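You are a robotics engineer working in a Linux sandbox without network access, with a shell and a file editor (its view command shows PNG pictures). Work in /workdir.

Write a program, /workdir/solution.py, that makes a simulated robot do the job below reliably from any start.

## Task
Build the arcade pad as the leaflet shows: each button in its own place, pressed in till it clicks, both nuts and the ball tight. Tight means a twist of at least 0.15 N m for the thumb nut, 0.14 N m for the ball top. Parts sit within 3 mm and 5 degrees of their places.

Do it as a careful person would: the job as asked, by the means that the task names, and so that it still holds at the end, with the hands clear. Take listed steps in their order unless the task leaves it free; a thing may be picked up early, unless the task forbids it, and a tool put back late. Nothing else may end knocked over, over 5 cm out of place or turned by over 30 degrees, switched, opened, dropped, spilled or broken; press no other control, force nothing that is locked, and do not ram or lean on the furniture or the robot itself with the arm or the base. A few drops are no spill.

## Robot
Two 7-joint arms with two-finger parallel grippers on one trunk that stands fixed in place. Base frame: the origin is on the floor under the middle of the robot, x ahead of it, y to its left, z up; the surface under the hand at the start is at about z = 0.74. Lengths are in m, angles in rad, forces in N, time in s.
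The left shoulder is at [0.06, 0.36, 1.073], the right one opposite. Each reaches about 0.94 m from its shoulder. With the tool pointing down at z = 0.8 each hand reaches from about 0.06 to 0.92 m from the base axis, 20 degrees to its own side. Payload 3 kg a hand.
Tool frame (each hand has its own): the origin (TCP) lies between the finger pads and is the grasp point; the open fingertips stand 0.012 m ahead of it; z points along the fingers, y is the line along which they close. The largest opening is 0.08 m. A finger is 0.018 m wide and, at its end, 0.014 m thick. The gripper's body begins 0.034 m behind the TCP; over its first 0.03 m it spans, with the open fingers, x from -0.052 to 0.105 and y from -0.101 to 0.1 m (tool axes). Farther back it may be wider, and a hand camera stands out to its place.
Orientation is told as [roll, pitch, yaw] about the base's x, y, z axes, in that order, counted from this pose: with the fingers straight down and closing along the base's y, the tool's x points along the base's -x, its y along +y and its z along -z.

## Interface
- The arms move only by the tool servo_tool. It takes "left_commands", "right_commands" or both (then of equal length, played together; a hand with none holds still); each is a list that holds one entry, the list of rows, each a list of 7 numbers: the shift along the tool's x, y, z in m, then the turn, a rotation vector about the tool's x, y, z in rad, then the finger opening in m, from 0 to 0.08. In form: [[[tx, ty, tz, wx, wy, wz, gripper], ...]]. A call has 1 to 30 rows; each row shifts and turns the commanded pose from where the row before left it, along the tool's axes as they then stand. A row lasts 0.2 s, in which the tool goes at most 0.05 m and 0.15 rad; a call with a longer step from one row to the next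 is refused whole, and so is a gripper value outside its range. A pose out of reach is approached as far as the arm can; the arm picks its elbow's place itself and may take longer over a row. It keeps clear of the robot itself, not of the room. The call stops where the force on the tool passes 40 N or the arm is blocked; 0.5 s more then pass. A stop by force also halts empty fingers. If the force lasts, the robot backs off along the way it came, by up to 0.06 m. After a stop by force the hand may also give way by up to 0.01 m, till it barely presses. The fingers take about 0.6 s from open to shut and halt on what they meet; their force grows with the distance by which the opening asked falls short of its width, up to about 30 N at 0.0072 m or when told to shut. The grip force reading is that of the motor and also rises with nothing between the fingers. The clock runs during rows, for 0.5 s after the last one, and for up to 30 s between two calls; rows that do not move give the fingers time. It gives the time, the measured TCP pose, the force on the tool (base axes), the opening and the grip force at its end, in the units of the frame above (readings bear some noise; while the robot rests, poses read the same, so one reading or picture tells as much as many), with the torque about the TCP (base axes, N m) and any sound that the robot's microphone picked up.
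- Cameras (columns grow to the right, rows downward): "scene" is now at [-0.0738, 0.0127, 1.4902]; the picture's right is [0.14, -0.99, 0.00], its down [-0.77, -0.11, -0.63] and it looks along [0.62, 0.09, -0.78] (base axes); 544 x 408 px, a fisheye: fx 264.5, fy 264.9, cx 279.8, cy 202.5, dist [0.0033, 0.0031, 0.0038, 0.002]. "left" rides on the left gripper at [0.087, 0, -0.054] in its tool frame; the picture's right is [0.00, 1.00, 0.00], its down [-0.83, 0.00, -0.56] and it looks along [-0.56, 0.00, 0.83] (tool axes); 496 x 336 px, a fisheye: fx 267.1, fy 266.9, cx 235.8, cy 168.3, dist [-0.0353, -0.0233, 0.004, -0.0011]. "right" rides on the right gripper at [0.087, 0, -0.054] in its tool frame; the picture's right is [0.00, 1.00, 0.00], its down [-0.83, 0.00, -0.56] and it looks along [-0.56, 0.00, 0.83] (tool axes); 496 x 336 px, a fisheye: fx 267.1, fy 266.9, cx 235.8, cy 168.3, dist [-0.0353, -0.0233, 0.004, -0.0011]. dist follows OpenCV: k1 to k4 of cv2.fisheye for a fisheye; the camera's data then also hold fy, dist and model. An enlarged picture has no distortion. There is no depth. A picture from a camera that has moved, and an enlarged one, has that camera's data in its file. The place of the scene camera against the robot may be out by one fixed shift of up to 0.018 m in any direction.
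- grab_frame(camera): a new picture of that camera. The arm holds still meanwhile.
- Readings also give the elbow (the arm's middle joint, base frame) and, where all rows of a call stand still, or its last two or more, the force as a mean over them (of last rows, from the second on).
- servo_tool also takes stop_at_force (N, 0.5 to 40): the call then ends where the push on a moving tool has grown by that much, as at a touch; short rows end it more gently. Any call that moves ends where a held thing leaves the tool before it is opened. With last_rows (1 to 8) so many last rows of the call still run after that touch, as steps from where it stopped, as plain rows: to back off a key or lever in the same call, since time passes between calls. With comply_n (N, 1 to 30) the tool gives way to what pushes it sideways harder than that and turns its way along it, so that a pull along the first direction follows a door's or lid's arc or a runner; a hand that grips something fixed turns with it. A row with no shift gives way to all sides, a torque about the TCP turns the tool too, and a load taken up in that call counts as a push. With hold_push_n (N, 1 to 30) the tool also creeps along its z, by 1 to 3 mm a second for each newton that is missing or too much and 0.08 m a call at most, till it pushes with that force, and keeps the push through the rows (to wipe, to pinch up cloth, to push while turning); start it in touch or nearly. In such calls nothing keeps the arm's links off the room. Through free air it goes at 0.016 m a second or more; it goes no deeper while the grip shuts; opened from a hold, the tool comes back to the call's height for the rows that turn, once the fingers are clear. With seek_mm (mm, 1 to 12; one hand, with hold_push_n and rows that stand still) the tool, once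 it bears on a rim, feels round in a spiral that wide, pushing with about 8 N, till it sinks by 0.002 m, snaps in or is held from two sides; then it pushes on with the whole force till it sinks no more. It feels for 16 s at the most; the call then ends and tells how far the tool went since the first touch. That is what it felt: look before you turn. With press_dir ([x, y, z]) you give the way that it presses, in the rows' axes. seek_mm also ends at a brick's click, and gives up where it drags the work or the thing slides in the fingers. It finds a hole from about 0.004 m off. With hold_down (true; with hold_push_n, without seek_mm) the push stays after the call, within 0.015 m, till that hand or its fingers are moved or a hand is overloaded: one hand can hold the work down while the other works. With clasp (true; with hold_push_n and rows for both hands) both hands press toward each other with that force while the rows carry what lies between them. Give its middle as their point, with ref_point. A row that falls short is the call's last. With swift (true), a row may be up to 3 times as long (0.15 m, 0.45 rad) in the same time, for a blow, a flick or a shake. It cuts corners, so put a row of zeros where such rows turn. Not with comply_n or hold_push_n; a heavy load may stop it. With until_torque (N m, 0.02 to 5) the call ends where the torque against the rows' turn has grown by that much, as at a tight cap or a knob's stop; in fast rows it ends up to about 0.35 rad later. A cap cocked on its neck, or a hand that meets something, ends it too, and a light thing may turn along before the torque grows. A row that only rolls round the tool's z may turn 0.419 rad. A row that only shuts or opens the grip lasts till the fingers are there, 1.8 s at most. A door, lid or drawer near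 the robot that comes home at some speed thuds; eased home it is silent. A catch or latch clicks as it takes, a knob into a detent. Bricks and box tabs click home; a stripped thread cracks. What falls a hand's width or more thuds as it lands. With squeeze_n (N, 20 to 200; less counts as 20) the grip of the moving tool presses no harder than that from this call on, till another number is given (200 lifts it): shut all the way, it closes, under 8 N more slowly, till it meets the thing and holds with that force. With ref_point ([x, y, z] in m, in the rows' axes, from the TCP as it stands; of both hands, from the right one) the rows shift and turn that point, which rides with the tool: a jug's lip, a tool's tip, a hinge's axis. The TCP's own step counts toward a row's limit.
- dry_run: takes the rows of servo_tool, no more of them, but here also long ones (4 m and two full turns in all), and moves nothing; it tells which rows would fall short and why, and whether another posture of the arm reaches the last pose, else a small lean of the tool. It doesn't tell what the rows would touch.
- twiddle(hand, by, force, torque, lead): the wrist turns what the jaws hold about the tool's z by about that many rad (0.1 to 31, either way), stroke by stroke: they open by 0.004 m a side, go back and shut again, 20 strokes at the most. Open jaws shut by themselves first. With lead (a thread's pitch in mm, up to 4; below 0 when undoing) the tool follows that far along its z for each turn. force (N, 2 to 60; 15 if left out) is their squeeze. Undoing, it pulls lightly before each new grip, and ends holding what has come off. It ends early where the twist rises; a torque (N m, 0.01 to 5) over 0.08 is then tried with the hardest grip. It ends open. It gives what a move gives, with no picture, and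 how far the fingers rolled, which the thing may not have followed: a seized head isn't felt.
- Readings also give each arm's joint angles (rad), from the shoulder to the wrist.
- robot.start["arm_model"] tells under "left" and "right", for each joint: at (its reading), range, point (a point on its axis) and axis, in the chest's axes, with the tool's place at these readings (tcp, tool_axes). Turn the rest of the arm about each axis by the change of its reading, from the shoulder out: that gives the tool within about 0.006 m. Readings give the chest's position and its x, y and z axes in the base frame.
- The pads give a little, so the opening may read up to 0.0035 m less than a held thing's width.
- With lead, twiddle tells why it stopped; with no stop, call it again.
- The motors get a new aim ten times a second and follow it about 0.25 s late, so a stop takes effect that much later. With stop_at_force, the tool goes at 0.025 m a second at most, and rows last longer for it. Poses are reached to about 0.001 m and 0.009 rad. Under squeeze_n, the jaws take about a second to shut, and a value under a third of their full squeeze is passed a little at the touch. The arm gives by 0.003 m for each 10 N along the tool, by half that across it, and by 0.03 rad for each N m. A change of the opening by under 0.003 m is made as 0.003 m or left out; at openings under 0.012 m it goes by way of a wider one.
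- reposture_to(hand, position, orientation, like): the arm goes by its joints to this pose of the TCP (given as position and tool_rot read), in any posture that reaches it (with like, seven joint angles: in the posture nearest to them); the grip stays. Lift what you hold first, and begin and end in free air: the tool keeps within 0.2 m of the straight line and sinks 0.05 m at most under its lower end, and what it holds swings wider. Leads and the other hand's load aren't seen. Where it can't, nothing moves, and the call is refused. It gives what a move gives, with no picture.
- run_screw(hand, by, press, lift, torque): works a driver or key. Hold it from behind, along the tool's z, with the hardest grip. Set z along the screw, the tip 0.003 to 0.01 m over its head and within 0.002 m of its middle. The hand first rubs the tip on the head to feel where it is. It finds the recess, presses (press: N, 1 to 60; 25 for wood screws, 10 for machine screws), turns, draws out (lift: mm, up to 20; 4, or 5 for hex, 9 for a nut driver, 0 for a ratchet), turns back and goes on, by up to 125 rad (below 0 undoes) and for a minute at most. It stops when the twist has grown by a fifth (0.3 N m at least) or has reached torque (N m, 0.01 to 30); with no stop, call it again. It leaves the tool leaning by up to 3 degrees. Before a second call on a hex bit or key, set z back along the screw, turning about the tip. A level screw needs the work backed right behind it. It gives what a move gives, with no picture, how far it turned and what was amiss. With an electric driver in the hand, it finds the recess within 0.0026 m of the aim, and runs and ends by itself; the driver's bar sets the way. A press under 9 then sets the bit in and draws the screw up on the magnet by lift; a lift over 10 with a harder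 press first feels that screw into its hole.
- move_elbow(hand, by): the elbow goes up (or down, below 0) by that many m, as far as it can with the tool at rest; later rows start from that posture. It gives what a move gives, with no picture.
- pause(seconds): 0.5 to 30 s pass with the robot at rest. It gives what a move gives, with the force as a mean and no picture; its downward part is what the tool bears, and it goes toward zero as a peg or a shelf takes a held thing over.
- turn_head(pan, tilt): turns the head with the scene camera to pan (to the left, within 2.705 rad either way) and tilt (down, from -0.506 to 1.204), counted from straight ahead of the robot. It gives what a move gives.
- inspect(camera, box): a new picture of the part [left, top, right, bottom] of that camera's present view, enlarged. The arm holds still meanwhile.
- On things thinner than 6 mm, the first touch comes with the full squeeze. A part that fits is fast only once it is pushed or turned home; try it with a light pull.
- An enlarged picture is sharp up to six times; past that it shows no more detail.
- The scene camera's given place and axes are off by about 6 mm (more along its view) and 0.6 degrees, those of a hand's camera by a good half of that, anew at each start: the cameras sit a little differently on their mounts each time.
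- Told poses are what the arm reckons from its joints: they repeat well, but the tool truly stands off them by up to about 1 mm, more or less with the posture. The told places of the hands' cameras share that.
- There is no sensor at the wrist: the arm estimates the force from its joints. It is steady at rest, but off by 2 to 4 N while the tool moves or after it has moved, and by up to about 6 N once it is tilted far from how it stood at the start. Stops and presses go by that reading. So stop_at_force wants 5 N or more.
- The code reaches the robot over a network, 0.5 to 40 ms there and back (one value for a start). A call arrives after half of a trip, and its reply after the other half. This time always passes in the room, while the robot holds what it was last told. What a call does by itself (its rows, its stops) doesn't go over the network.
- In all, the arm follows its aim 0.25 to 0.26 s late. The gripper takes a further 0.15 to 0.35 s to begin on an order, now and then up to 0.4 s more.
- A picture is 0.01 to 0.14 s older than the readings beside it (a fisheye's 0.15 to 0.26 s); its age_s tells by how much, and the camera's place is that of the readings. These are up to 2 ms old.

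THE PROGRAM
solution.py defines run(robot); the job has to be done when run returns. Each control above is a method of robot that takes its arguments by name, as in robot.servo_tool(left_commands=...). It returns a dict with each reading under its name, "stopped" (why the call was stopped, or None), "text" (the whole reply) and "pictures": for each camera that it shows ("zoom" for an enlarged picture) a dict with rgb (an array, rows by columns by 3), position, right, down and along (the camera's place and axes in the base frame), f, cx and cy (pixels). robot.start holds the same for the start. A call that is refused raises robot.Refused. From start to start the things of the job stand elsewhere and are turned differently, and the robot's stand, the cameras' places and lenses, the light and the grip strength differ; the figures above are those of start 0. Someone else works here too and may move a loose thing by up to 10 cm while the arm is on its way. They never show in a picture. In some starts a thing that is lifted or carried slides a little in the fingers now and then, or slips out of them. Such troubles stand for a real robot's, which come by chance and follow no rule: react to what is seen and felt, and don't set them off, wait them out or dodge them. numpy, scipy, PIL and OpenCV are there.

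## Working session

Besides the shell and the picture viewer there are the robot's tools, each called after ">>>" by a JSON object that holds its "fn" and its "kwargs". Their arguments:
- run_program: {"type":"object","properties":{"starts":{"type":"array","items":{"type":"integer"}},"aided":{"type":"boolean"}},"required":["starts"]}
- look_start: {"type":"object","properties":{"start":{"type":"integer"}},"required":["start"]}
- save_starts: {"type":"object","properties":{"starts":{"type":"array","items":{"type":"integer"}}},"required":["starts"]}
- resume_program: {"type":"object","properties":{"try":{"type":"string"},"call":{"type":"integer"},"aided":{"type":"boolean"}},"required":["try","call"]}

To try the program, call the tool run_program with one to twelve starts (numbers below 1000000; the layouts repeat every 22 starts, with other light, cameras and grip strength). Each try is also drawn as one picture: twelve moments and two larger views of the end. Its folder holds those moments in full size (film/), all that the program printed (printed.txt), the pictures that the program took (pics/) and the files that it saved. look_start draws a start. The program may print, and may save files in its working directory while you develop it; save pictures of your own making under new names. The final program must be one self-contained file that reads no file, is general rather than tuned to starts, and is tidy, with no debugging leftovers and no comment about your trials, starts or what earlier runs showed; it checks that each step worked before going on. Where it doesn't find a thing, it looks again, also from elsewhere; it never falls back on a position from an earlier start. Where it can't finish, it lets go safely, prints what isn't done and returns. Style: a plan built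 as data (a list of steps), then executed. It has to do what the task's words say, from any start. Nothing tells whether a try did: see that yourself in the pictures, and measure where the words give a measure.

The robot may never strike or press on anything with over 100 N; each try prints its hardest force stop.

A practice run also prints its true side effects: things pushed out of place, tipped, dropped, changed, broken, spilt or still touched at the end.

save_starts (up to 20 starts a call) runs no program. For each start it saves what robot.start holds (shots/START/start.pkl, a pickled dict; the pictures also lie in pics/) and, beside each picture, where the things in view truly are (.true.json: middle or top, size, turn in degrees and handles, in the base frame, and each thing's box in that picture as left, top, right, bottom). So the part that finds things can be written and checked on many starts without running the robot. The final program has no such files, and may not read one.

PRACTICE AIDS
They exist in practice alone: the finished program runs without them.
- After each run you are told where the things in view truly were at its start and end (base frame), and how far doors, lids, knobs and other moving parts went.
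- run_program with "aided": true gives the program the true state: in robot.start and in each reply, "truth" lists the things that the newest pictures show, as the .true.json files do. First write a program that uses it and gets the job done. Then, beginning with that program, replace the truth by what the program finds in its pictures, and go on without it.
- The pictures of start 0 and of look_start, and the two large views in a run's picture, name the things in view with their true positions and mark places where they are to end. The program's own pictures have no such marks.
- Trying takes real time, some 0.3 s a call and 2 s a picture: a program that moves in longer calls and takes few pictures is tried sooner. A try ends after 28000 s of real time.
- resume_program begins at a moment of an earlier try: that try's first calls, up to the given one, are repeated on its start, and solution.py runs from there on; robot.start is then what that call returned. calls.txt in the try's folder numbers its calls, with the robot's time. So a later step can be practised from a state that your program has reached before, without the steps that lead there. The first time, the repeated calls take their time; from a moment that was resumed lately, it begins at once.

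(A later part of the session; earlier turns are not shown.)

```bash
cd /workdir && sed -n 1,520p solution.py
```

```text
"""Builds the arcade pad in the order of its leaflet.

Parts are found by fitting the edges of their shapes to pictures of the hand cameras. Each part is
measured again in the fingers just over its place, put in, fastened and checked.
"""
from contextlib import suppress
from dataclasses import dataclass, field, replace
from functools import cached_property, lru_cache
from itertools import product

import cv2
import numpy as np
from scipy.optimize import least_squares, linear_sum_assignment
from scipy.spatial.transform import Rotation

MM = 0.001
UP = np.array([0.0, 0.0, 1.0])


class Trouble(Exception):
    """A step did not go as planned."""


# ---------------------------------------------------------------- poses (4 x 4 matrices)

def pose(position=(0, 0, 0), rotation=None):
    out = np.eye(4)
    out[:3, 3] = position
    if rotation is not None:
        out[:3, :3] = rotation
    return out


def turn(x=0.0, y=0.0, z=0.0):
    return Rotation.from_rotvec([x, y, z]).as_matrix()


def upright(x, y, z, yaw=0.0):
    return pose((x, y, z), turn(z=yaw))


def inverse(frame):
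    return pose(-frame[:3, :3].T @ frame[:3, 3], frame[:3, :3].T)


def carry(frame, points):
    return np.asarray(points, float) @ frame[:3, :3].T + frame[:3, 3]


def nudged(frame, step):
    """The frame shifted by step[:3] and turned about its origin by step[3:], in base axes."""
    rotation = turn(*step[3:]) @ frame[:3, :3] if len(step) > 3 else frame[:3, :3]
    return pose(frame[:3, 3] + step[:3], rotation)


def raised(frame, height):
    return nudged(frame, UP * height)


def difference(target, frame):
    """The step with which nudged() takes the frame to the target."""
    spin = Rotation.from_matrix(target[:3, :3] @ frame[:3, :3].T).as_rotvec()
    return np.r_[target[:3, 3] - frame[:3, 3], spin]


def heading(frame):
    return np.arctan2(frame[1, 0], frame[0, 0])


def tilt(frame):
    return np.arccos(np.clip(frame[2, 2], -1, 1))


def axis_turn(axis):
    """The rotation that takes z to this direction and leaves y level."""
    return turn(z=np.arctan2(axis[1], axis[0])) @ turn(y=np.arccos(np.clip(axis[2], -1, 1)))


def directions(spacing):
    """Unit vectors, spread evenly about that angle apart."""
    count = int(4 * np.pi / spacing ** 2)
    height, angle = np.linspace(1, -1, count), np.arange(count) * np.pi * (3 - np.sqrt(5))
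    return np.column_stack([np.sqrt(1 - height ** 2) * np.cos(angle), np.sqrt(1 - height ** 2) * np.sin(angle), height])


def wrap(angle, period=2 * np.pi):
    return (angle + period / 2) % period - period / 2


def norm(vectors):
    return np.linalg.norm(vectors, axis=-1)


def unit(vectors):
    return vectors / np.maximum(norm(vectors), 1e-12)[..., None]


def span(limit, step):
    count = int(round(limit / step))
    return np.arange(-count, count + 1) * step


# ---------------------------------------------------------------- shapes
# Shapes are given in mm. Their edges are rows of point, tangent, weight and sign; a sign of 1
# means that the edge is brighter on its right-hand side as seen from above.

def edge_rows(points, tangents, weight=1.0, sign=0.0):
    count = len(points)
    return np.column_stack([points, np.broadcast_to(tangents, points.shape),
                            np.broadcast_to(weight, count), np.full(count, sign)])


def line(start, end, spacing=2.0, weight=1.0, sign=0.0):
    start, end = np.array(start, float), np.array(end, float)
    count = max(1, round(norm(end - start) / spacing))
    points = start + (end - start) * ((np.arange(count) + 0.5) / count)[:, None]
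    return edge_rows(points * MM, unit(end - start), weight, sign)


def circle(x, y, z, radius, spacing=1.5, weight=1.0, sign=0.0):
    angles = np.linspace(0, 2 * np.pi, max(16, round(2 * np.pi * radius / spacing)), endpoint=False)
    cos, sin = np.cos(angles), np.sin(angles)
    points = np.column_stack([x + radius * cos, y + radius * sin, z + 0 * cos])
    return edge_rows(points * MM, np.column_stack([-sin, cos, 0 * cos]), weight, sign)


def rectangle(x, y, z, half_x, half_y, **style):
    corners = [(x + a * half_x, y + b * half_y, z) for a, b in ((1, -1), (1, 1), (-1, 1), (-1, -1))]
    return np.vstack([line(corners[i - 1], corners[i], **style) for i in range(4)])


def outside_by(gaps):
    """Signed distance from a body, given the distances beyond its bounds in square directions."""
    return norm(np.maximum(gaps, 0)) + np.minimum(gaps.max(-1), 0)


class Drawing:
    """Edges that lie on an upper face."""

    def __init__(self, *edges):
        self.rows = np.vstack(edges)

    def edges(self, eye):
        return self.rows

    def hides(self, points, eye):
        return np.zeros(len(points), bool)

    def distance(self, points):
        return np.ones(points.shape[:-1])


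class Block:
    """A box that hides what lies behind it and that the hands keep clear of."""

    def __init__(self, low, high):
        self.low, self.high = np.array(low) * MM, np.array(high) * MM

    def edges(self, eye):
        return np.zeros((0, 8))

    def hides(self, points, eye):
        ray = eye - points + 1e-9
        low, high = (self.low - points) / ray, (self.high - points) / ray
        return np.maximum(low, high).min(1).clip(None, 1) > np.minimum(low, high).max(1).clip(0) + 0.003

    def distance(self, points):
        return outside_by(np.maximum(self.low - points, points - self.high))

    def skin(self, spacing):
        """Points spread over the faces."""
        ticks = [np.linspace(a, b, int((b - a) / spacing) + 2) for a, b in zip(self.low, self.high)]
        points = np.array(list(product(*ticks)))
        return points[self.distance(points) > -1e-6]


class Rounded:
    """A small body that hides what lies shortly behind it."""

    MARCH = np.r_[np.arange(0.8, 12, 0.8), np.arange(12, 90, 2.0)] * MM

    def hides(self, points, eye):
        hidden = self.distance(points) < self.MARCH[-1]
        near = points[hidden]
        hidden[hidden] = self.contains(near[:, None] + unit(eye - near)[:, None] * self.MARCH[:, None]).any(1)
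        return hidden


class Turned(Rounded):
    """A body of revolution; its profile of (radius, height) runs from the foot round the outside."""

    GRID = 0.1 * MM

    def __init__(self, profile, creases=(), at=(0, 0)):
        self.profile = np.array(profile, float) * MM
        self.creases = creases
        self.at = np.array([*at, 0.0]) * MM
        self.size = self.profile.max(0)
        self.shoulders = np.array([corner for corner in self.profile if not (self.profile > corner - 1e-9).all(1).sum() > 1])
        section = np.vstack([self.profile, self.profile[:1]]) / self.GRID + (0, 4)
        mask = np.zeros((int(section[:, 1].max()) + 5, int(section[:, 0].max()) + 5), np.uint8)
        cv2.fillPoly(mask, [np.round(section).astype(np.int32)], 1)
        self.mask = cv2.erode(mask, np.ones((5, 5), np.uint8)).astype(bool)

    def contains(self, points):
        local = points - self.at
        column = np.minimum(norm(local[..., :2]) / self.GRID, self.mask.shape[1] - 1)
        row = np.clip(local[..., 2] / self.GRID + 4, 0, self.mask.shape[0] - 1)
        return self.mask[row.astype(int), column.astype(int)]

    def distance(self, points):
        local = points - self.at
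        section = np.stack([norm(local[..., :2]), local[..., 2]], axis=-1)
        return np.maximum(outside_by(section[..., None, :] - self.shoulders).min(-1), -local[..., 2])

    def edges(self, eye):
        eye = eye - self.at
        reach, bearing = max(norm(eye[:2]), 1e-6), np.arctan2(eye[1], eye[0])
        radius, height = self.profile.T
        out, up = np.diff(height), -np.diff(radius)
        offset = up * (eye[2] - height[:-1]) - out * radius[:-1]
        spacing = np.clip(self.size[0] / MM / 11, 0.6, 1.4)
        rows = []
        for i in range(1, len(radius) - 1):
            ring = circle(0, 0, height[i] / MM, radius[i] / MM, spacing)
            toward = unit(ring[:, :2]) @ eye[:2]
            below, above = (out[k] * toward + offset[k] > 0 for k in (i - 1, i))
            rows.append(ring[below != above])
            if i in self.creases:
                rows.append(ring[below & above] * (1, 1, 1, 1, 1, 1, 0.4, 1))
        for i in np.flatnonzero(np.abs(offset) < np.abs(out) * reach):
            if np.hypot(out[i], up[i]) < 0.7 * spacing * MM:
                continue
            for side in (-1, 1):
                angle = bearing + side * np.arccos(-offset[i] / (out[i] * reach))
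                ends = [(r * np.cos(angle), r * np.sin(angle), z) for r, z in self.profile[i:i + 2] / MM]
                rows.append(line(*ends, spacing))
        rows = np.vstack(rows)
        rows[:, :3] += self.at
        return rows


class Ball(Rounded):
    def __init__(self, radius, height):
        self.radius, self.centre = radius * MM, UP * height * MM

    def contains(self, points):
        return self.distance(points) < -0.3 * MM

    def distance(self, points):
        return norm(points - self.centre) - self.radius

    def edges(self, eye):
        distance = norm(eye - self.centre)
        ahead = (eye - self.centre) / distance
        across = unit(np.cross(ahead, (0.3, 0.9, 0.1)))
        axes = np.column_stack([across, np.cross(ahead, across), ahead])
        near = self.radius ** 2 / distance
        rows = circle(0, 0, near / MM, np.sqrt(self.radius ** 2 - near ** 2) / MM, 1.0)
        rows[:, :3] = rows[:, :3] @ axes.T + self.centre
        rows[:, 3:6] = rows[:, 3:6] @ axes.T
        return rows


class Shape:
    def __init__(self, *pieces):
        self.pieces = pieces

    def hides(self, points, eye):
        return np.any([piece.hides(points, eye) for piece in self.pieces], axis=0)

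    def distance(self, points):
        return np.min([piece.distance(points) for piece in self.pieces], axis=0)

    def edges(self, eye):
        return np.vstack([piece.edges(eye) for piece in self.pieces])


# ---------------------------------------------------------------- pictures

def told_frame(picture):
    axes = np.column_stack([picture["right"], picture["down"], picture["along"]])
    return pose(picture["position"], Rotation.from_matrix(axes).as_matrix())


def sample(image, pixels):
    """The image's values at an array of pixel places."""
    flat = np.clip(pixels, -9, 9999).astype(np.float32).reshape(-1, 2)
    padded = np.resize(flat, (len(flat) // 1000 + 1, 1000, 2))
    values = cv2.remap(image, padded, None, cv2.INTER_LINEAR)
    return values.reshape(-1, *image.shape[2:])[:len(flat)].reshape(*pixels.shape[:-1], *image.shape[2:])


def edge_field(image, valid=None):
    """Doubled-angle direction of the colour gradient, of length near 1 at any clear edge."""
    gx, gy = (cv2.Scharr(image, cv2.CV_32F, *order) / 32 for order in ((1, 0), (0, 1)))
    vectors = np.dstack([(gx * gx - gy * gy).sum(2), 2 * (gx * gy).sum(2)])
    strength = norm(vectors)
    if valid is None:
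        valid = np.ones(strength.shape, bool)
    floor = 5 * np.median(strength[valid]) + 0.002
    return (vectors * (valid / (strength + floor))[..., None]).astype(np.float32)


class Lens:
    """A camera's projection and its frame (right, down, along) in the base frame."""

    def __init__(self, picture, frame):
        self.frame, self.eye = frame, frame[:3, 3]
        self.focal = np.array([picture["f"], picture.get("fy", picture["f"])])
        self.centre = np.array([picture["cx"], picture["cy"]])
        self.bend = picture.get("dist")
        self.size = np.array(picture["rgb"].shape[1::-1])

    def project(self, points):
        local = (points - self.eye) @ self.frame[:3, :3]
        if self.bend is None:
            return self.centre + self.focal * local[..., :2] / np.maximum(local[..., 2:], 1e-4)
        angle = np.arctan2(norm(local[..., :2]), local[..., 2])
        bent = angle * np.polyval([*self.bend[::-1], 1], np.minimum(angle, 1.3) ** 2)
        return self.centre + self.focal * unit(local[..., :2]) * bent[..., None]

    def shows(self, pixels, margin=3):
        inside = ((pixels > margin) & (pixels < self.size - 1 - margin)).all(-1)
        return inside if self.bend is None else inside & (norm(pixels - self.centre) < 0.45 * self.size[0])


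class View(Lens):
    """A picture, with the (shape, pose) pairs that are known to stand in the way."""

    def __init__(self, picture, frame, screens=()):
        super().__init__(picture, frame)
        self.rgb = picture["rgb"]
        self.screens = list(screens)
        self.softened = {}
        self.image = cv2.GaussianBlur(np.sqrt(self.rgb.astype(np.float32) + 8), (0, 0), 0.9)

    @cached_property
    def grain(self):
        return np.median(norm(np.diff(self.image[::4], axis=1)))

    @cached_property
    def field(self):
        return edge_field(self.image)

    def pixel_size(self, point):
        return norm(self.project(point + self.frame[:3, 0] * MM) - self.project(point)) ** -1 * MM

    def sees(self, points, screens=()):
        seen = self.shows(self.project(points))
        for shape, frame in [*self.screens, *screens]:
            back = inverse(frame)
            seen[seen] = ~shape.hides(carry(back, points[seen]), carry(back, self.eye))
        return seen

    def edges(self, shape, frame, screens=()):
        """The shape's edges that this picture can show, in the shape's own frame."""
        rows = shape.edges(carry(inverse(frame), self.eye))
        return rows[self.sees(carry(frame, rows[:, :3]), [(shape, frame), *screens])]

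    def trace(self, rows, frame):
        """Pixel places and unit normals of edge rows."""
        pixels = self.project(carry(frame, rows[:, :3]))
        along = unit(self.project(carry(frame, rows[:, :3] + rows[:, 3:6] * 1e-4)) - pixels)
        return pixels, np.column_stack([-along[:, 1], along[:, 0]])

    def find_edges(self, rows, frame, reach):
        """For each row the nearest clear edge within reach (pixels): places, normals, found."""
        pixels, normals = self.trace(rows, frame)
        steps = span(reach + 1.5, 0.5)
        along = normals[:, ::-1] * (1, -1)
        profile = np.mean([sample(self.image, (pixels + along * side)[:, None] + normals[:, None] * steps[:, None])
                           for side in (-1.5, 0, 1.5)], axis=0)
        change = profile[:, 2:] - profile[:, :-2]
        sign = rows[:, 7:8]
        slope = np.where(sign == 0, norm(change), np.maximum(0, change.sum(2) * sign / np.sqrt(3)))
        before, middle, after, steps = slope[:, :-2], slope[:, 1:-1], slope[:, 2:], steps[2:-2]
        floor = 1.8 * self.grain + 0.02
        peak = (middle > before) & (middle >= after) & (middle > floor)
        merit = peak * np.sqrt(middle) * np.exp(-(steps / reach) ** 2)
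        best = np.arange(len(rows)), merit.argmax(1)
        curve = np.minimum(before[best] - 2 * middle[best] + after[best], -1e-6)
        offset = steps[best[1]] + 0.25 * (before[best] - after[best]) / curve * peak[best]
        return pixels + normals * offset[:, None], normals, peak[best] & self.shows(pixels, reach + 3)

    def agreement(self, rows, frames, blur):
        """How well the rows lie on edges of the picture, for each of several similar poses."""
        blur = round(blur, 1)
        if blur not in self.softened:
            self.softened = {blur: cv2.GaussianBlur(self.field, (0, 0), blur) * max(1.0, 0.6 * blur)}
        normals = self.trace(rows, frames[len(frames) // 2])[1]
        wanted = np.column_stack([normals[:, 0] ** 2 - normals[:, 1] ** 2, 2 * normals.prod(1)]) * rows[:, 6:7]
        scores = []
        for batch in np.array_split(frames, len(frames) // 300 + 1):
            points = rows[:, :3] @ batch[:, :3, :3].transpose(0, 2, 1) + batch[:, None, :3, 3]
            scores.append(np.einsum("fnk,nk->f", sample(self.softened[blur], self.project(points)), wanted))
        return np.concatenate(scores) / rows[:, 6].sum()

    @cached_property
    def grey(self):
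        """The colour of the light, taken from the bright and nearly colourless part of the picture."""
        pixels = self.rgb[::6, ::6].reshape(-1, 3) + 1.0
        pixels = pixels[pixels.min(1) >= np.percentile(pixels.min(1), 50)]
        return np.percentile(pixels, 30, axis=0)

    def tints(self, pixels):
        """Hue (degrees), saturation and brightness against the table, for rows and columns of pixel places."""
        return cv2.cvtColor(((sample(self.rgb, pixels) + 1.0) / self.grey).astype(np.float32), cv2.COLOR_RGB2HSV)

    def colour(self, points):
        """The one tint that these points have, leaving out glare."""
        rgb = (sample(self.rgb, self.project(points)) + 1.0) / self.grey
        rgb = rgb[np.argsort(-rgb.min(1) / rgb.max(1))[len(rgb) // 2:]]
        return cv2.cvtColor(np.median(rgb, axis=0).astype(np.float32)[None, None], cv2.COLOR_RGB2HSV)[0, 0]


@dataclass
class Fit:
    frame: np.ndarray
    support: float = 0.0


def search(views, shape, frame, steps, grain, screens=(), detail=300):
    """The best of the poses that these steps, about `grain` apart, lead to."""
    steps = np.asarray(steps)
    frames, scores = np.tile(frame, (len(steps), 1, 1)), -1e-6 * norm(steps)
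    frames[:, :3, 3] += steps[:, :3]
    if steps.shape[1] > 3:
        frames[:, :3, :3] = Rotation.from_rotvec(steps[:, 3:]).as_matrix() @ frame[:3, :3]
    for view in views:
        rows = view.edges(shape, frame, screens)
        if len(rows) >= 10:
            blur = max(0.7, 0.5 * grain / view.pixel_size(frame[:3, 3]))
            scores += view.agreement(rows[::len(rows) // detail + 1], frames, blur) / len(views)
    return Fit(frames[scores.argmax()], scores.max())


def plane_steps(limit, grain):
    return [(x, y, 0) for x, y in product(span(limit, grain), repeat=2)]


def fit(views, shape, frame, slack, reaches=(1.5, 0.8, 0.4), screens=(), expected=None):
    """Moves a pose till the shape's edges lie on those of the pictures.

    slack holds the spread that is allowed round the expected pose (three shifts in m and three
    turns in rad, base axes); reaches are the distances (mm) within which edges are sought.
    """
    expected = frame if expected is None else expected
    stiffness = 1 / np.maximum(slack, 1e-6) ** 2
    support = total = 0
    for reach in reaches:
        found = []
        for view in views:
            rows = view.edges(shape, frame, screens)
            if len(rows) >= 10:
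                size = view.pixel_size(carry(frame, rows[:, :3].mean(0)))
                window = max(2.0, reach * MM / size)
                found.append((view, rows, window, max(0.3, 0.1 * MM / size), *view.find_edges(rows, frame, window)))
        for _ in range(3):
            matrix, vector = np.diag(stiffness), stiffness * difference(expected, frame)
            support = total = 0
            for view, rows, window, noise, places, normals, seen in found:
                points = carry(frame, rows[:, :3])
                pixels = view.project(points)
                miss = ((places - pixels) * normals).sum(1)
                shifts = np.column_stack([((view.project(points + axis * 1e-5) - pixels) * normals).sum(1) / 1e-5
                                          for axis in np.eye(3)])
                slopes = np.hstack([shifts, np.cross(points - frame[:3, 3], shifts)])
                weight = seen * rows[:, 6] / (1 + (miss / (0.3 * window)) ** 2) ** 2
                weight *= 40 / max(rows[:, 6].sum(), 40) / noise ** 2
                matrix += slopes.T @ (slopes * weight[:, None])
                vector += slopes.T @ (weight * miss)
                support += rows[seen & (np.abs(miss) < 3 * noise), 6].sum()
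                total += rows[:, 6].sum()
            frame = nudged(frame, np.linalg.solve(matrix, vector))
    return Fit(frame, support / max(total, 1e-9))


class Plan:
    """What a view shows of a level plane round a point, as a map of edges seen from above."""

    def __init__(self, view, middle, radius, grain, screens=()):
        self.grain = grain
        self.grid = np.dstack(np.meshgrid(*(at + span(radius, grain) for at in middle[:2]), middle[2]))
        coarse = self.grid[::3, ::3]
        valid = norm(coarse - view.eye) < 0.5
        valid[valid] = view.sees(coarse[valid], screens)
        valid = np.kron(valid, np.ones((3, 3), np.uint8))[:len(self.grid), :len(self.grid)]
        left, top, width, depth = cv2.boundingRect(valid)
        self.grid, self.valid = (layer[top:top + depth, left:left + width] for layer in (self.grid, valid > 0))
        if self.valid.any():
            self.field = edge_field(sample(view.image, view.project(self.grid)), self.valid)

    def scan(self, rows, yaws, count):
        """Seeks a flat outline; gives the best places as (score, pose) pairs."""
        if not self.valid.any():
            return []
        half = int(norm(rows[:, :2]).max() / self.grain) + 2
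        best, best_yaw = np.full(self.valid.shape, -1.0), np.zeros(self.valid.shape)
        for yaw in yaws:
            cells = np.round(rows[:, :2] @ turn(z=yaw)[:2, :2].T / self.grain).astype(int) + half
            doubled = 2 * (np.arctan2(rows[:, 4], rows[:, 3]) + yaw)
            score = 0
            for channel, values in enumerate((-np.cos(doubled), -np.sin(doubled))):
                kernel = np.zeros((2 * half + 1,) * 2, np.float32)
                np.add.at(kernel, (cells[:, 1], cells[:, 0]), values * rows[:, 6] / rows[:, 6].sum())
                score = score + cv2.filter2D(self.field[..., channel], -1, kernel, borderType=cv2.BORDER_CONSTANT)
            best_yaw[score > best] = yaw
            best = np.maximum(best, score)
        places = []
        for _ in range(count):
            cell = np.unravel_index(best.argmax(), best.shape)
            places.append((best[cell], upright(*self.grid[cell] - UP * rows[0, 2], best_yaw[cell])))
            cv2.circle(best, (int(cell[1]), int(cell[0])), half // 2 + 3, -1.0, -1)
        return places


# ---------------------------------------------------------------- the kit
# A part's origin is the middle of its foot. The case's origin is the middle of its top; its x runs
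# to the row of small buttons and its y to the lever.
```

```bash
cd /workdir; grep -n "twiddle" runs/048_start74/log.txt | cut -c1-330 | tail -14
```

```text
56:[350s #44]    twiddle [-0.04  0.    3.12] 19.55 7 -3.44
60:[425s #46]    twiddle [0.14 0.04 2.22] 19.55 7 -3.46
65:[471s #48]    twiddle [ 0.01 -0.07  1.22] 3.91 5 -0.73
80:[580s #57]    twiddle [-0.3   0.15  3.02] 19.9 7 -3.43
84:[657s #59]    twiddle [-0.87  0.53  3.12] 19.9 7 -3.44
88:[735s #61]    twiddle [-1.07  1.36  1.32] 16.75 7 -3.46
92:[829s #63]    twiddle [-0.35  0.02  2.42] 17.0 9 0.07
316:[1626s #187]    twiddle [-0.11  0.35  1.42] 19.55 7 -3.43
321:[1713s #189]    twiddle [-0.11  0.79  0.12] 17.82 8 -1.35
```

```bash
cd /workdir && sed -n 74,104p runs/048_start74/log.txt | cut -c1-260; echo; grep -n "twiddle" runs/048_start74/calls.txt | cut -c1-500; grep -n "def roll" -A22 solution.py
```

```text
[512s #55]    case [ 0.15 -0.3  -0.26 -0.47 -0.98 -1.38] 0.94
[512s #55]    off [-0.19  0.01 22.01  1.61 -0.32 -1.09]
[514s #56]    load [-0.01 -0.01 -0.  ] 0.98
[514s #57]    case [-0.11  0.04 -0.24 -0.12 -0.69  0.1 ] 0.88
[514s #57]    off [ 0.11 -0.06 13.11  1.14  0.27 -1.29]
[518s #57]    in (0, 0) 6.3 [ 1.5  1.9 -2.4] 
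[580s #57]    twiddle [-0.3   0.15  3.02] 19.9 7 -3.43
[583s #57]    elbow [0.3  0.4  1.29] [0.28 0.34 1.31] 0.03
[590s #58]    case [-0.26 -0.25 -0.25  0.25 -0.77  0.84] 0.97
[590s #59]    seated thumb nut [-0.44  0.09  3.34 -0.46  0.87 -0.  ] 0.94
[657s #59]    twiddle [-0.87  0.53  3.12] 19.9 7 -3.44
[660s #59]    elbow [0.29 0.4  1.3 ] [0.28 0.32 1.31] 0.02
[667s #60]    case [-0.17 -0.22 -0.26 -0.27 -0.57  2.36] 0.97
[667s #61]    seated thumb nut [-0.17  0.05  0.29 -1.42  0.02  0.  ] 0.96
[735s #61]    twiddle [-1.07  1.36  1.32] 16.75 7 -3.46
[737s #61]    elbow [0.29 0.39 1.3 ] [0.29 0.37 1.3 ] 0.07
[745s #62]    case [-0.43  0.24 -0.22 -0.28 -0.55  2.03] 0.96
[745s #63]    seated thumb nut [-0.33 -0.04  0.39 -0.53  0.69  0.  ] 0.99
[829s #63]    twiddle [-0.35  0.02  2.42] 17.0 9 0.07
[833s #64]    case [-0.43  0.15 -0.3  -0.35 -0.72  1.56] 0.95
[833s #65]    seated thumb nut [-0.13  0.13  0.25  0.37  0.4   0.  ] 0.87
[845s #66]    case [ 0.23 -0.35 -0.3   0.15 -0.67  0.69] 0.92
[845s #67]    seated thumb nut [-0.06  0.08  0.26  0.7   0.02  0.  ] 0.89
[845s #67] small white button left effort 0.66 lean 0.0 from [ 0.51 -0.04] 
[854s #68]    pick [ 1.33  1.34 -0.41 -0.    0.   -0.  ] 0.82
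[863s #68]    grip 25.7 [-0.39  0.34  0.02  4.24  0.22 -4.97]
[866s #68]    elbow [0.28 0.26 1.29] [0.27 0.25 1.3 ] 0.05
[872s #69]    load [ 0.44 -0.04  0.  ] 0.86
[872s #70]    case [-0.    0.82 -0.13  0.88  0.89  1.21] 0.95
[872s #70]    off [-1.15 -0.59 33.01 -0.5   3.52  2.11]
[874s #71]    load [-0.03  0.01  0.01] 0.9

146:146 350.3 s twiddle
153:153 425.4 s twiddle
160:160 471.2 s twiddle
189:189 579.8 s twiddle
197:197 657.0 s twiddle
205:205 734.8 s twiddle
213:213 829.3 s twiddle
623:623 1625.7 s twiddle
630:630 1713.1 s twiddle
840:    def roll(self, angle, step=0.4, **options):
841-        count = int(abs(angle) / step) + 1
842-        return self.play([[0, 0, 0, 0, 0, angle / count, self.opening]] * count + self.still(2), **options)
843-
844-    def unwind(self):
845-        """Takes the wrist's last joint away from its ends."""
846-        excess = self.twist - np.clip(self.twist, self.mid_twist - 1.6, self.mid_twist + 1.6)
847-        self.roll(excess)
848-        self.raise_elbow()
849-
850-    def back_off(self, height):
851-        """Goes straight up as far as it can, and untwists the arm for what comes next."""
852-        self.play(self.rows([self.drawn_in(raised(self.tool, height))], 0.012) + self.still(2))
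853-        if abs(self.angles[4]) > 2 or abs(self.angles[2]) > 1.3 or self.angles[3] < self.straight_elbow:
854-            place = self.drawn_in(tool_pose(self.tool[:3, 3] + UP * 0.15))[:3, 3]
855-            self.call("reposture_to", hand=self.name, position=place.tolist(),
856-                      orientation=[0, 0, float(self.bearing(place))], like=self.first_angles)
857-        if abs(self.twist - self.mid_twist) > 2.6:
858-            self.unwind()
859-
860-    @property
861-    def camera(self):
862-        """The camera's true frame in the tool frame."""
```

```bash
cd /workdir && sed -n 1620,1880p solution.py
```

```text
    def survey(self, hand, stations):
        return [self.view_of(hand, carry(self.bench.case, (x, y * hand.side, -CASE_HEIGHT)), 0.32, 0.3, lean=lean)
                for x, y, lean in stations]

    def examine(self, part, trace):
        """Looks closely from three sides for a part that may lie near this pose, turned in any way."""
        middle = trace[:3, 3] + UP * 10 * MM
        hand, half_width = self.nearest_hand(middle), part.kind.frame_size + 30 * MM
        views = [self.view_of(hand, middle, 0.22, half_width, hand.bearing(middle) + hand.handed * swing, lean)
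                 for swing, lean in ((0.6, 0.1), (-0.9, 0.45), (-2.3, 0))]
        self.bench.place_near(views, part, trace)

    def sweeps(self, part):
        """Sets of views in which to seek a part: round the place where it was last seen, then all over."""
        if part.last_seen is not None:
            near = np.r_[part.last_seen[:2], self.bench.table]
            hand = self.nearest_hand(near)
            yield [self.view_of(hand, near, 0.3, 0.25, hand.bearing(near) + hand.handed * swing, 0.3) for swing in (0.4, -1.9)]
        for stations, hand in product((SURVEY, SECOND_SURVEY), sorted(self.hands, key=lambda hand: hand is not self.hand)):
            yield self.survey(hand, stations)

    def look_for(self, part):
        for views in self.sweeps(part):
            self.bench.confirm(views)
            traces = [trace for trace in self.bench.traces(views, part)
                      if any(hand.may_reach(trace[:3, 3]) for hand in self.hands)]
            for trace in traces[:3]:
                self.examine(part, trace)
                if part.frame is not None:
                    return
        raise Trouble(f"the {part.name} is not to be seen")

    def find_lost(self):
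        for part in self.bench.missing():
            if part.last_seen is not None:
                with suppress(Trouble):
                    self.look_for(part)

    def find_again(self, part, frame):
        """Finds a part that has just been left about here."""
        part.lose(frame)
        middle = part.kind.middle(frame)
        self.examine(part, upright(*middle[:2], self.bench.surface(middle), heading(frame)))
        if part.frame is None:
            self.look_for(part)

    def see_case(self, hand, point, screens=()):
        """The case's pose as the hand's camera sees it from where it is."""
        bench = self.bench
        view, screens = hand.look(point, 0.13), [*bench.built(), *screens]

        def fitted(guess):
            return fit([view], CASE, guess, CASE_SLACK, (2, 1.2, 0.8, 0.5), screens)

        found = fitted(bench.case)
        if found.support < 0.75:
            steps = [(*shift, 0, 0, yaw) for shift in plane_steps(12 * MM, MM) for yaw in span(0.04, 0.008)]
            guesses = [search([view], CASE, raised(bench.case, rise), steps, MM, screens).frame for rise in span(2 * MM, 2 * MM)]
            found = max(found, *map(fitted, guesses), key=lambda option: option.support)
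        if found.support < CASE_SEEN:
            self.find_case(hand)
            raise Trouble("the case has moved")
        bench.place_case(found.frame)
        return found.frame

    def see_load(self, hand):
        """Measures how the held part sits in the fingers; gives its pose."""
        kind, screens = hand.load.kind, self.bench.built()
        view = hand.look(kind.middle(hand.tool @ hand.hold), kind.frame_size)
        expected, spin = hand.tool @ hand.hold, 0.05 if kind.period else 0
        found = fit([view], kind.shape, expected, (2 * MM, 2 * MM, 0.1 * MM, 0.002, 0.002, spin), REACHES, screens)
        if found.support < 0.85:
            sway = 0 if kind is BALL else 0.05
            across, hinge, along = hand.tool[:3, :3].T
            steps = [(*(across * x + along * z), *hinge * angle)
                     for x, z, angle in product(span(8 * MM, MM), span(10 * MM, MM), span(6, 1) * sway)]
            guesses = expected, search([view], kind.shape, expected, steps, MM, screens).frame
            slid = max((fit([view], kind.shape, guess, (2 * MM, 2 * MM, 2 * MM, sway, sway, spin), REACHES, screens)
                        for guess in guesses), key=lambda option: option.support)
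            found = slid if slid.support > found.support + 0.1 else found
        if found.support < 0.45:
            raise Trouble(f"the {hand.load.name} does not sit right in the fingers")
        hand.hold = inverse(hand.tool) @ found.frame
        return found.frame

    def see_seated(self, part):
        """The part's pose relative to its seat, or None where it is not there."""
        hand, kind, seat = self.hand, part.kind, part.seat
        frame = self.see_case(hand, carry(self.bench.case, seat[:3, 3])) @ seat
        view = hand.look(kind.middle(frame), kind.frame_size)
        screens = [(CASE_BODY, frame @ inverse(seat)), *self.bench.built(part)] if kind is not LEVER else []
        guess = search([view], kind.shape, frame, np.outer(np.arange(-1, kind.entered + 1, 0.5), UP * MM), MM, screens).frame
        slack = (0.5 * MM, 0.5 * MM, 2 * MM, 0.004, 0.004, 0.02 if kind.period else 0)
        found = fit([view], kind.shape, guess, slack, REACHES, screens)
        offset = inverse(frame) @ found.frame
        return offset if found.support > 0.5 and norm(offset[:2, 3]) < 2.5 * MM else None

    def height_of(self, part):
        offset = self.see_seated(part)
        if offset is None:
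            raise Trouble(f"the {part.name} is not in its place")
        return offset[2, 3]

    # ---- handling

    def pick_up(self, transfer):
        hand, part, kind, bench = transfer.hand, transfer.part, transfer.part.kind, self.bench
        hand.opening, tool_in_part = transfer.grasp.opening, inverse(transfer.grasp.hold)
        hand.snags.append(transfer.source @ tool_in_part)
        self.travel(hand, raised(hand.snags[-1], HOVER))
        view = hand.look(kind.middle(transfer.source), kind.frame_size + 3 * MM)
        frame = settle([view], kind, transfer.source, bench.screens(part))
        part.lose(frame)
        rating = likeness([view], kind, None, frame, bench.screens())
        if rating < RECOGNISED:
            raise Trouble(f"the {part.name} has been moved")
        tool = frame @ tool_in_part
        hand.move(raised(tool, HOVER - 15 * MM), stride=5 * MM)
        on_surface = carry(tool, UP * FINGERTIP)[2] < bench.surface(frame[:3, 3]) + 1.5 * MM
        hand.feel(raised(tool, 8 * MM), stride=4 * MM, force=8)
        if not hand.stopped:
            hand.feel(raised(tool, -4 * MM * on_surface), stride=(1 if on_surface else 4) * MM, force=5 if on_surface else 8)
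        if hand.tool[2, 3] > tool[2, 3] + 2 * MM:
            raise Trouble(f"something is in the way at the {part.name}")
        hold = inverse(hand.tool) @ frame
        hand.grip(0)
        if not -7 < hand.width / MM - kind.width < 1.5:
            raise Trouble(f"the {part.name} is not between the fingers")
        hand.snags.pop()
        self.part = hand.load = part
        hand.hold = nudged(hold, (0, -carry(hold, UP * kind.waist * MM)[1], 0))
        hand.move(raised(tool, HOVER), stride=0.012)

    def slide_clear(self, part):
        """Draws a part along under the fingertips, to where the fingers fit in beside it; tells whether it could."""
        kind, obstacles, shift = part.kind, self.bench.obstacles(part), plan_slide(self.hands, self.bench, part)
        if shift is None:
            return False
        top = kind.middle(part.frame) + UP * MM * (kind.radius if kind.lying and tilt(part.frame) > LEVEL else kind.height / 2)
        options = []
        for hand, yaw, (lean, aside) in product(self.hands, np.arange(4) * np.pi / 2, ((0, 0), (0, 4), (-0.3, 0), (0.3, 0))):
            tool = tool_pose(top + unit(shift) * aside * MM, heading(part.frame) + yaw, lean) @ pose(-UP * FINGERTIP)
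            efforts = [strain(hand, raised(end, 4 * MM), 0, obstacles, HOVER) for end in (tool, nudged(tool, shift))]
            options.append((sum(efforts) + 4 * abs(lean) + 0.3 * aside, hand, tool))
        effort, hand, tool = min(options, key=lambda option: option[0])
        if effort == np.inf:
            return False
        hand.opening = 0
        self.travel(hand, raised(tool, HOVER))
        hand.move(raised(tool, 15 * MM), stride=0.012)
        if not hand.feel(raised(tool, -10 * MM)):
            hand.play(hand.still(5) + hand.rows([nudged(hand.tool, shift)], max(MM, norm(shift) / 22)), hold_push_n=6)
        hand.move(raised(hand.tool, 15 * MM), stride=5 * MM)
        hand.back_off(HOVER - 15 * MM)
        hand.grip(WIDE_OPEN)
        self.find_again(part, nudged(part.frame, shift))
        return True

    def shift_case(self, part, seat):
        """Pushes the case away from a part that it hems in, or first clears the way for that; tells whether it did."""
        bench, shift = self.bench, plan_case_shift(self.hands, self.bench, part, seat)
        if shift is None:
            return False
        case = nudged(bench.case, shift)
        blocking = [other for other in bench.loose() if in_way_of(case, [(other.kind.shape, other.frame)])]
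        if not blocking:
            push = plan_push(self.hands, bench, shift)
            if push:
                self.push_case(*push, shift)
            return push is not None
        removal = easiest(plan_removal(self.hands, bench, other, case[:3, 3]) for other in blocking)
        if removal.part:
            self.pick_up(removal)
            self.put_down(removal.hand, removal.spot @ removal.turn)
        return removal.part is not None

    def push_case(self, hand, tool, shift):
        """Pushes the case along the table with the sides of the open fingers."""
        away, hand.opening = unit(shift), WIDE_OPEN
        self.travel(hand, raised(tool, HOVER))
        if not hand.feel(raised(tool, 20 * MM), tool, stride=4 * MM, force=8):
            raise Trouble("something is in the way beside the case")
        hand.feel(nudged(tool, shift + away * PUSH_GAP), stride=2 * MM, force=30)
        self.bench.case = nudged(self.bench.case, away * max(0, (hand.tool - tool)[:3, 3] @ away - PUSH_GAP))
        hand.feel(nudged(hand.tool, -away * 1.5 * PUSH_GAP), stride=3 * MM, force=20)
        hand.back_off(HOVER)
        self.find_case(hand)

    def let_go(self, hand, seated=False):
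        hand.grip(opening_for(hand.load.kind, 2.5 if seated else 5))
        hand.load = None
        hand.move(raised(hand.tool, HOVER - 15 * MM), stride=0.012)

    def put_down(self, hand, goal):
        part = hand.load
        self.travel(hand, raised(goal @ inverse(hand.hold), 30 * MM))
        with suppress(Trouble):
            self.see_load(hand)
        hand.feel(raised(goal @ inverse(hand.hold), -4 * MM), stride=2 * MM, force=6)
        frame = hand.tool @ hand.hold
        self.let_go(hand)
        part.frame = upright(*frame[:2, 3], self.bench.table, heading(frame)) if tilt(frame) < LEVEL else frame

    def put_aside(self, hand):
        """Sets the held part down on the table, as near by as there is room."""
        bench, part = self.bench, hand.load
        spots = free_spots(bench, part, lambda point: -0.2 * norm(point - hand.tool[:3, 3]), 6)
        grasp, obstacles = Grasp(hand.hold, opening_for(part.kind, 5), 0), bench.obstacles()
        _, goal = best_rest(hand, part.kind, grasp, rests(hand, part.kind, spots, obstacles), obstacles)
        if goal is None:
            raise Trouble(f"there is no room to put the {part.name} down")
        self.put_down(hand, goal)

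    def put_in(self, hand, seat):
        """Lines the held part up over its seat and guides it in, feeling round if it meets a rim."""
        bench, kind = self.bench, hand.load.kind
        high, low = kind.stations

        def tool_at(height, aside=(0, 0)):
            return raised(case @ seat, height * MM) @ inverse(hand.hold) @ pose((aside[0] * MM, aside[1] * MM, 0))

        def measure():
            frame = self.see_load(hand)
            seen = self.see_case(hand, carry(bench.case, seat[:3, 3]), [(kind.shape, frame)])
            return seen

        case = bench.case
        self.travel(hand, tool_at(high))
        case = measure()
        if kind.threaded and tilt(tool_at(0) @ pose(rotation=FINGERS_DOWN)) > 0.04:
            raise Trouble(f"the {hand.load.name} is askew in the fingers")
        hand.feel(tool_at(high - 3), tool_at(low), stride=3 * MM, force=8)
        for aside in PROBES:
            case = measure()
            hand.feel(tool_at(low - 2, aside), tool_at(kind.release, aside), force=7)
            height = (hand.tool @ hand.hold - case @ seat)[2, 3] / MM
            if height < kind.entered:
                return
            hand.move(tool_at(max(low, height + 3)), stride=2 * MM)
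        raise Trouble(f"the {hand.load.name} does not go in")

    def attend(self, part):
        """Brings an empty hand over a part that is in its seat, as if it had just let go of it."""
        frame, obstacles = self.bench.case @ part.seat, self.bench.obstacles(part)
        options = [(*best_turn(hand, part.kind, grasp, frame, obstacles, True), hand, grasp)
                   for hand, grasp in product(self.hands, grasps(part.kind, True, False))]
        _, spin, hand, grasp = min(options, key=lambda option: option[0] + option[3].effort)
        hand.opening, hand.hold = grasp.opening, inverse(spin @ inverse(grasp.hold))
        self.travel(hand, raised(frame @ inverse(hand.hold), HOVER))

    # ---- fastening

    def leave(self, part):
        if self.hand.load:
            self.let_go(self.hand, seated=True)

    def screw_tight(self, part):
        hand, kind, tries_at_bottom = self.hand, part.kind, 0
        straight = tool_pose(UP * (kind.waist * MM + FINGERTIP - kind.bite * MM), hand.yaw(hand.tool) - heading(self.bench.case))
```

```bash
cd /workdir && sed -n 1950,2049p solution.py
```

```text
            if tilt(transfer.source) > LEVEL:
                self.find_again(transfer.part, transfer.part.frame)
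        raise Trouble(f"no hand can bring the {step.name} to its place")

    def free_hand(self):
        """Takes the working hand up out of a mishap and sets down what it still holds."""
        hand, part = self.hand, self.hand.load
        hand.play(hand.still(3))
        if part and (part.seat is not None or hand.width < (part.kind.width - 7) * MM):
            part.lose(hand.tool)
            hand.load = None
        if not hand.load:
            hand.grip(hand.width + 10 * MM)
        hand.back_off(HOVER)
        if hand.load:
            self.put_aside(hand)

    def recover(self, step, seat):
        """Frees the working hand and finds what has got lost; tells whether the seat is taken."""
        part, held = self.part, self.hand.load
        self.free_hand()
        if held and held.frame is not None:
            self.find_again(held, held.frame)
        if part and part.frame is None and part.name == step.name:
            if part.seat is not None or norm((part.last_seen - carry(self.bench.case, seat[:3, 3]))[:2]) < 30 * MM:
                part.seat = seat
                self.attend(part)
                offset = self.see_seated(part)
                if offset is not None and offset[2, 3] < (PROUD if step.fasten is Job.leave else part.kind.entered * MM):
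                    return True
                part.seat = None
                part.lose(self.hand.tool)
        self.find_lost()
        return False

    def begin(self):
        for attempt in range(3):
            try:
                if attempt:
                    self.free_hand()
                return self.prepare()
            except Trouble as trouble:
                reason = trouble
                print(f"Setback while looking round: {trouble}.")
        raise reason

    def carry_out(self, step):
        seat, self.part = pose(np.array(step.place) * MM), None
        for hand in self.hands:
            hand.sounds.clear()
        for attempt in range(ATTEMPTS):
            try:
                if not attempt or not self.recover(step, seat):
                    self.deliver(step, seat)
                step.fasten(self, self.part)
                if self.height_of(self.part) > (2 * PROUD if self.clicked() else PROUD):
                    raise Trouble(f"the {step.name} stands proud of its place")
                return
            except Trouble as trouble:
                reason = trouble
                print(f"Setback with the {step.name}: {trouble}.")
        raise reason

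    def withdraw(self):
        """Leaves both hands empty and clear of the work."""
        for _ in range(3):
            try:
                self.free_hand()
                return self.travel(self.hand, self.hand.home)
            except Trouble as trouble:
                print(f"Setback while withdrawing: {trouble}.")


# ---------------------------------------------------------------- the leaflet

PLAN = [
    Step("lever unit", LEVER, "grey", (*LEVER_AT, -20.2), Job.leave),
    Step("lever plate", PLATE, "grey", (*LEVER_AT, 0), Job.leave),
    *(Step("thumb nut", NUT, "brass", (*stud, 5), Job.screw_tight) for stud in STUDS),
    *(Step(f"small {colour} button", SMALL_BUTTON, colour, (*hole, -20), Job.click_in)
      for colour, hole in zip(("white", "white", "orange"), SMALL_HOLES)),
    *(Step(f"large {colour} button", LARGE_BUTTON, colour, (*hole, -20), Job.click_in)
      for colour, hole in zip(("red", "red", "yellow", "yellow", "green", "green", "blue", "blue"), LARGE_HOLES)),
    Step("shaft sleeve", SLEEVE, "red", (*LEVER_AT, 0), Job.leave),
    Step("dust washer", WASHER, "black", (*LEVER_AT, 5), Job.leave),
    Step("ball top", BALL, "red", (*LEVER_AT, 40.3), Job.screw_tight),
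]


def run(robot):
    job, done = Job(robot, PLAN), 0
    try:
        job.begin()
        for step in PLAN:
            job.carry_out(step)
            done += 1
        print("The arcade pad is built.")
    except Exception as trouble:
        print(f"Stopped: {trouble}. Not done:", ", ".join(step.name for step in PLAN[done:]))
    job.withdraw()
```

```bash
cd /workdir && sed -n 186,222p runs/048_start74/calls.txt | tr '\n' ';' ; cat > e18.py <<'EOF'
import numpy as np
def run(robot):
    s = robot.start
    print("START:", s.get("stopped"), "|", s["text"][:700].replace("\n", " / "))
    w = {h: s[h + "_gripper_width"] for h in ("left", "right")}
    hand = min(w, key=w.get)
    print(hand, w, s[hand + "_joint angles"])
    def go(rows, **k):
        r = robot.servo_tool(**{hand + "_commands": [rows]}, **k)
        print(np.round(r[hand + "_tool_rot"], 3), np.round(r[hand + "_moment"], 3), r[hand + "_gripper_width"], r[hand + "_grip_force"], r["stopped"])
        return r
    go([[0, 0, 0, 0, 0, 0, w[hand]]] * 3)
    go([[0, 0, 0, 0, 0, 0, 0]] * 5)
    for _ in range(5):
        go([[0, 0, 0, 0, 0, 0.04, 0]] * 3 + [[0, 0, 0, 0, 0, 0, 0]] * 2)
    go([[0, 0, 0, 0, 0, 0, 0.04]] * 5)
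EOF
cp e18.py solution.py
```

```text
186 514.1 s inspect;187 516.8 s servo_tool;188 517.7 s servo_tool;189 579.8 s twiddle;190 581.3 s servo_tool;191 582.6 s move_elbow;192 589.1 s servo_tool;193 589.8 s servo_tool;194 589.8 s inspect;195 589.9 s inspect;196 592.5 s servo_tool;197 657.0 s twiddle;198 658.5 s servo_tool;199 659.9 s move_elbow;200 666.4 s servo_tool;201 667.1 s servo_tool;202 667.1 s inspect;203 667.1 s inspect;204 669.9 s servo_tool;205 734.8 s twiddle;206 736.4 s servo_tool;207 737.3 s move_elbow;208 743.9 s servo_tool;209 744.8 s servo_tool;210 744.8 s inspect;211 744.8 s inspect;212 747.6 s servo_tool;213 829.3 s twiddle;214 830.4 s servo_tool;215 833.1 s servo_tool;216 833.2 s inspect;217 833.2 s inspect;218 836.0 s servo_tool;219 838.1 s servo_tool;220 841.2 s servo_tool;221 843.3 s servo_tool;222 845.4 s servo_tool;
```

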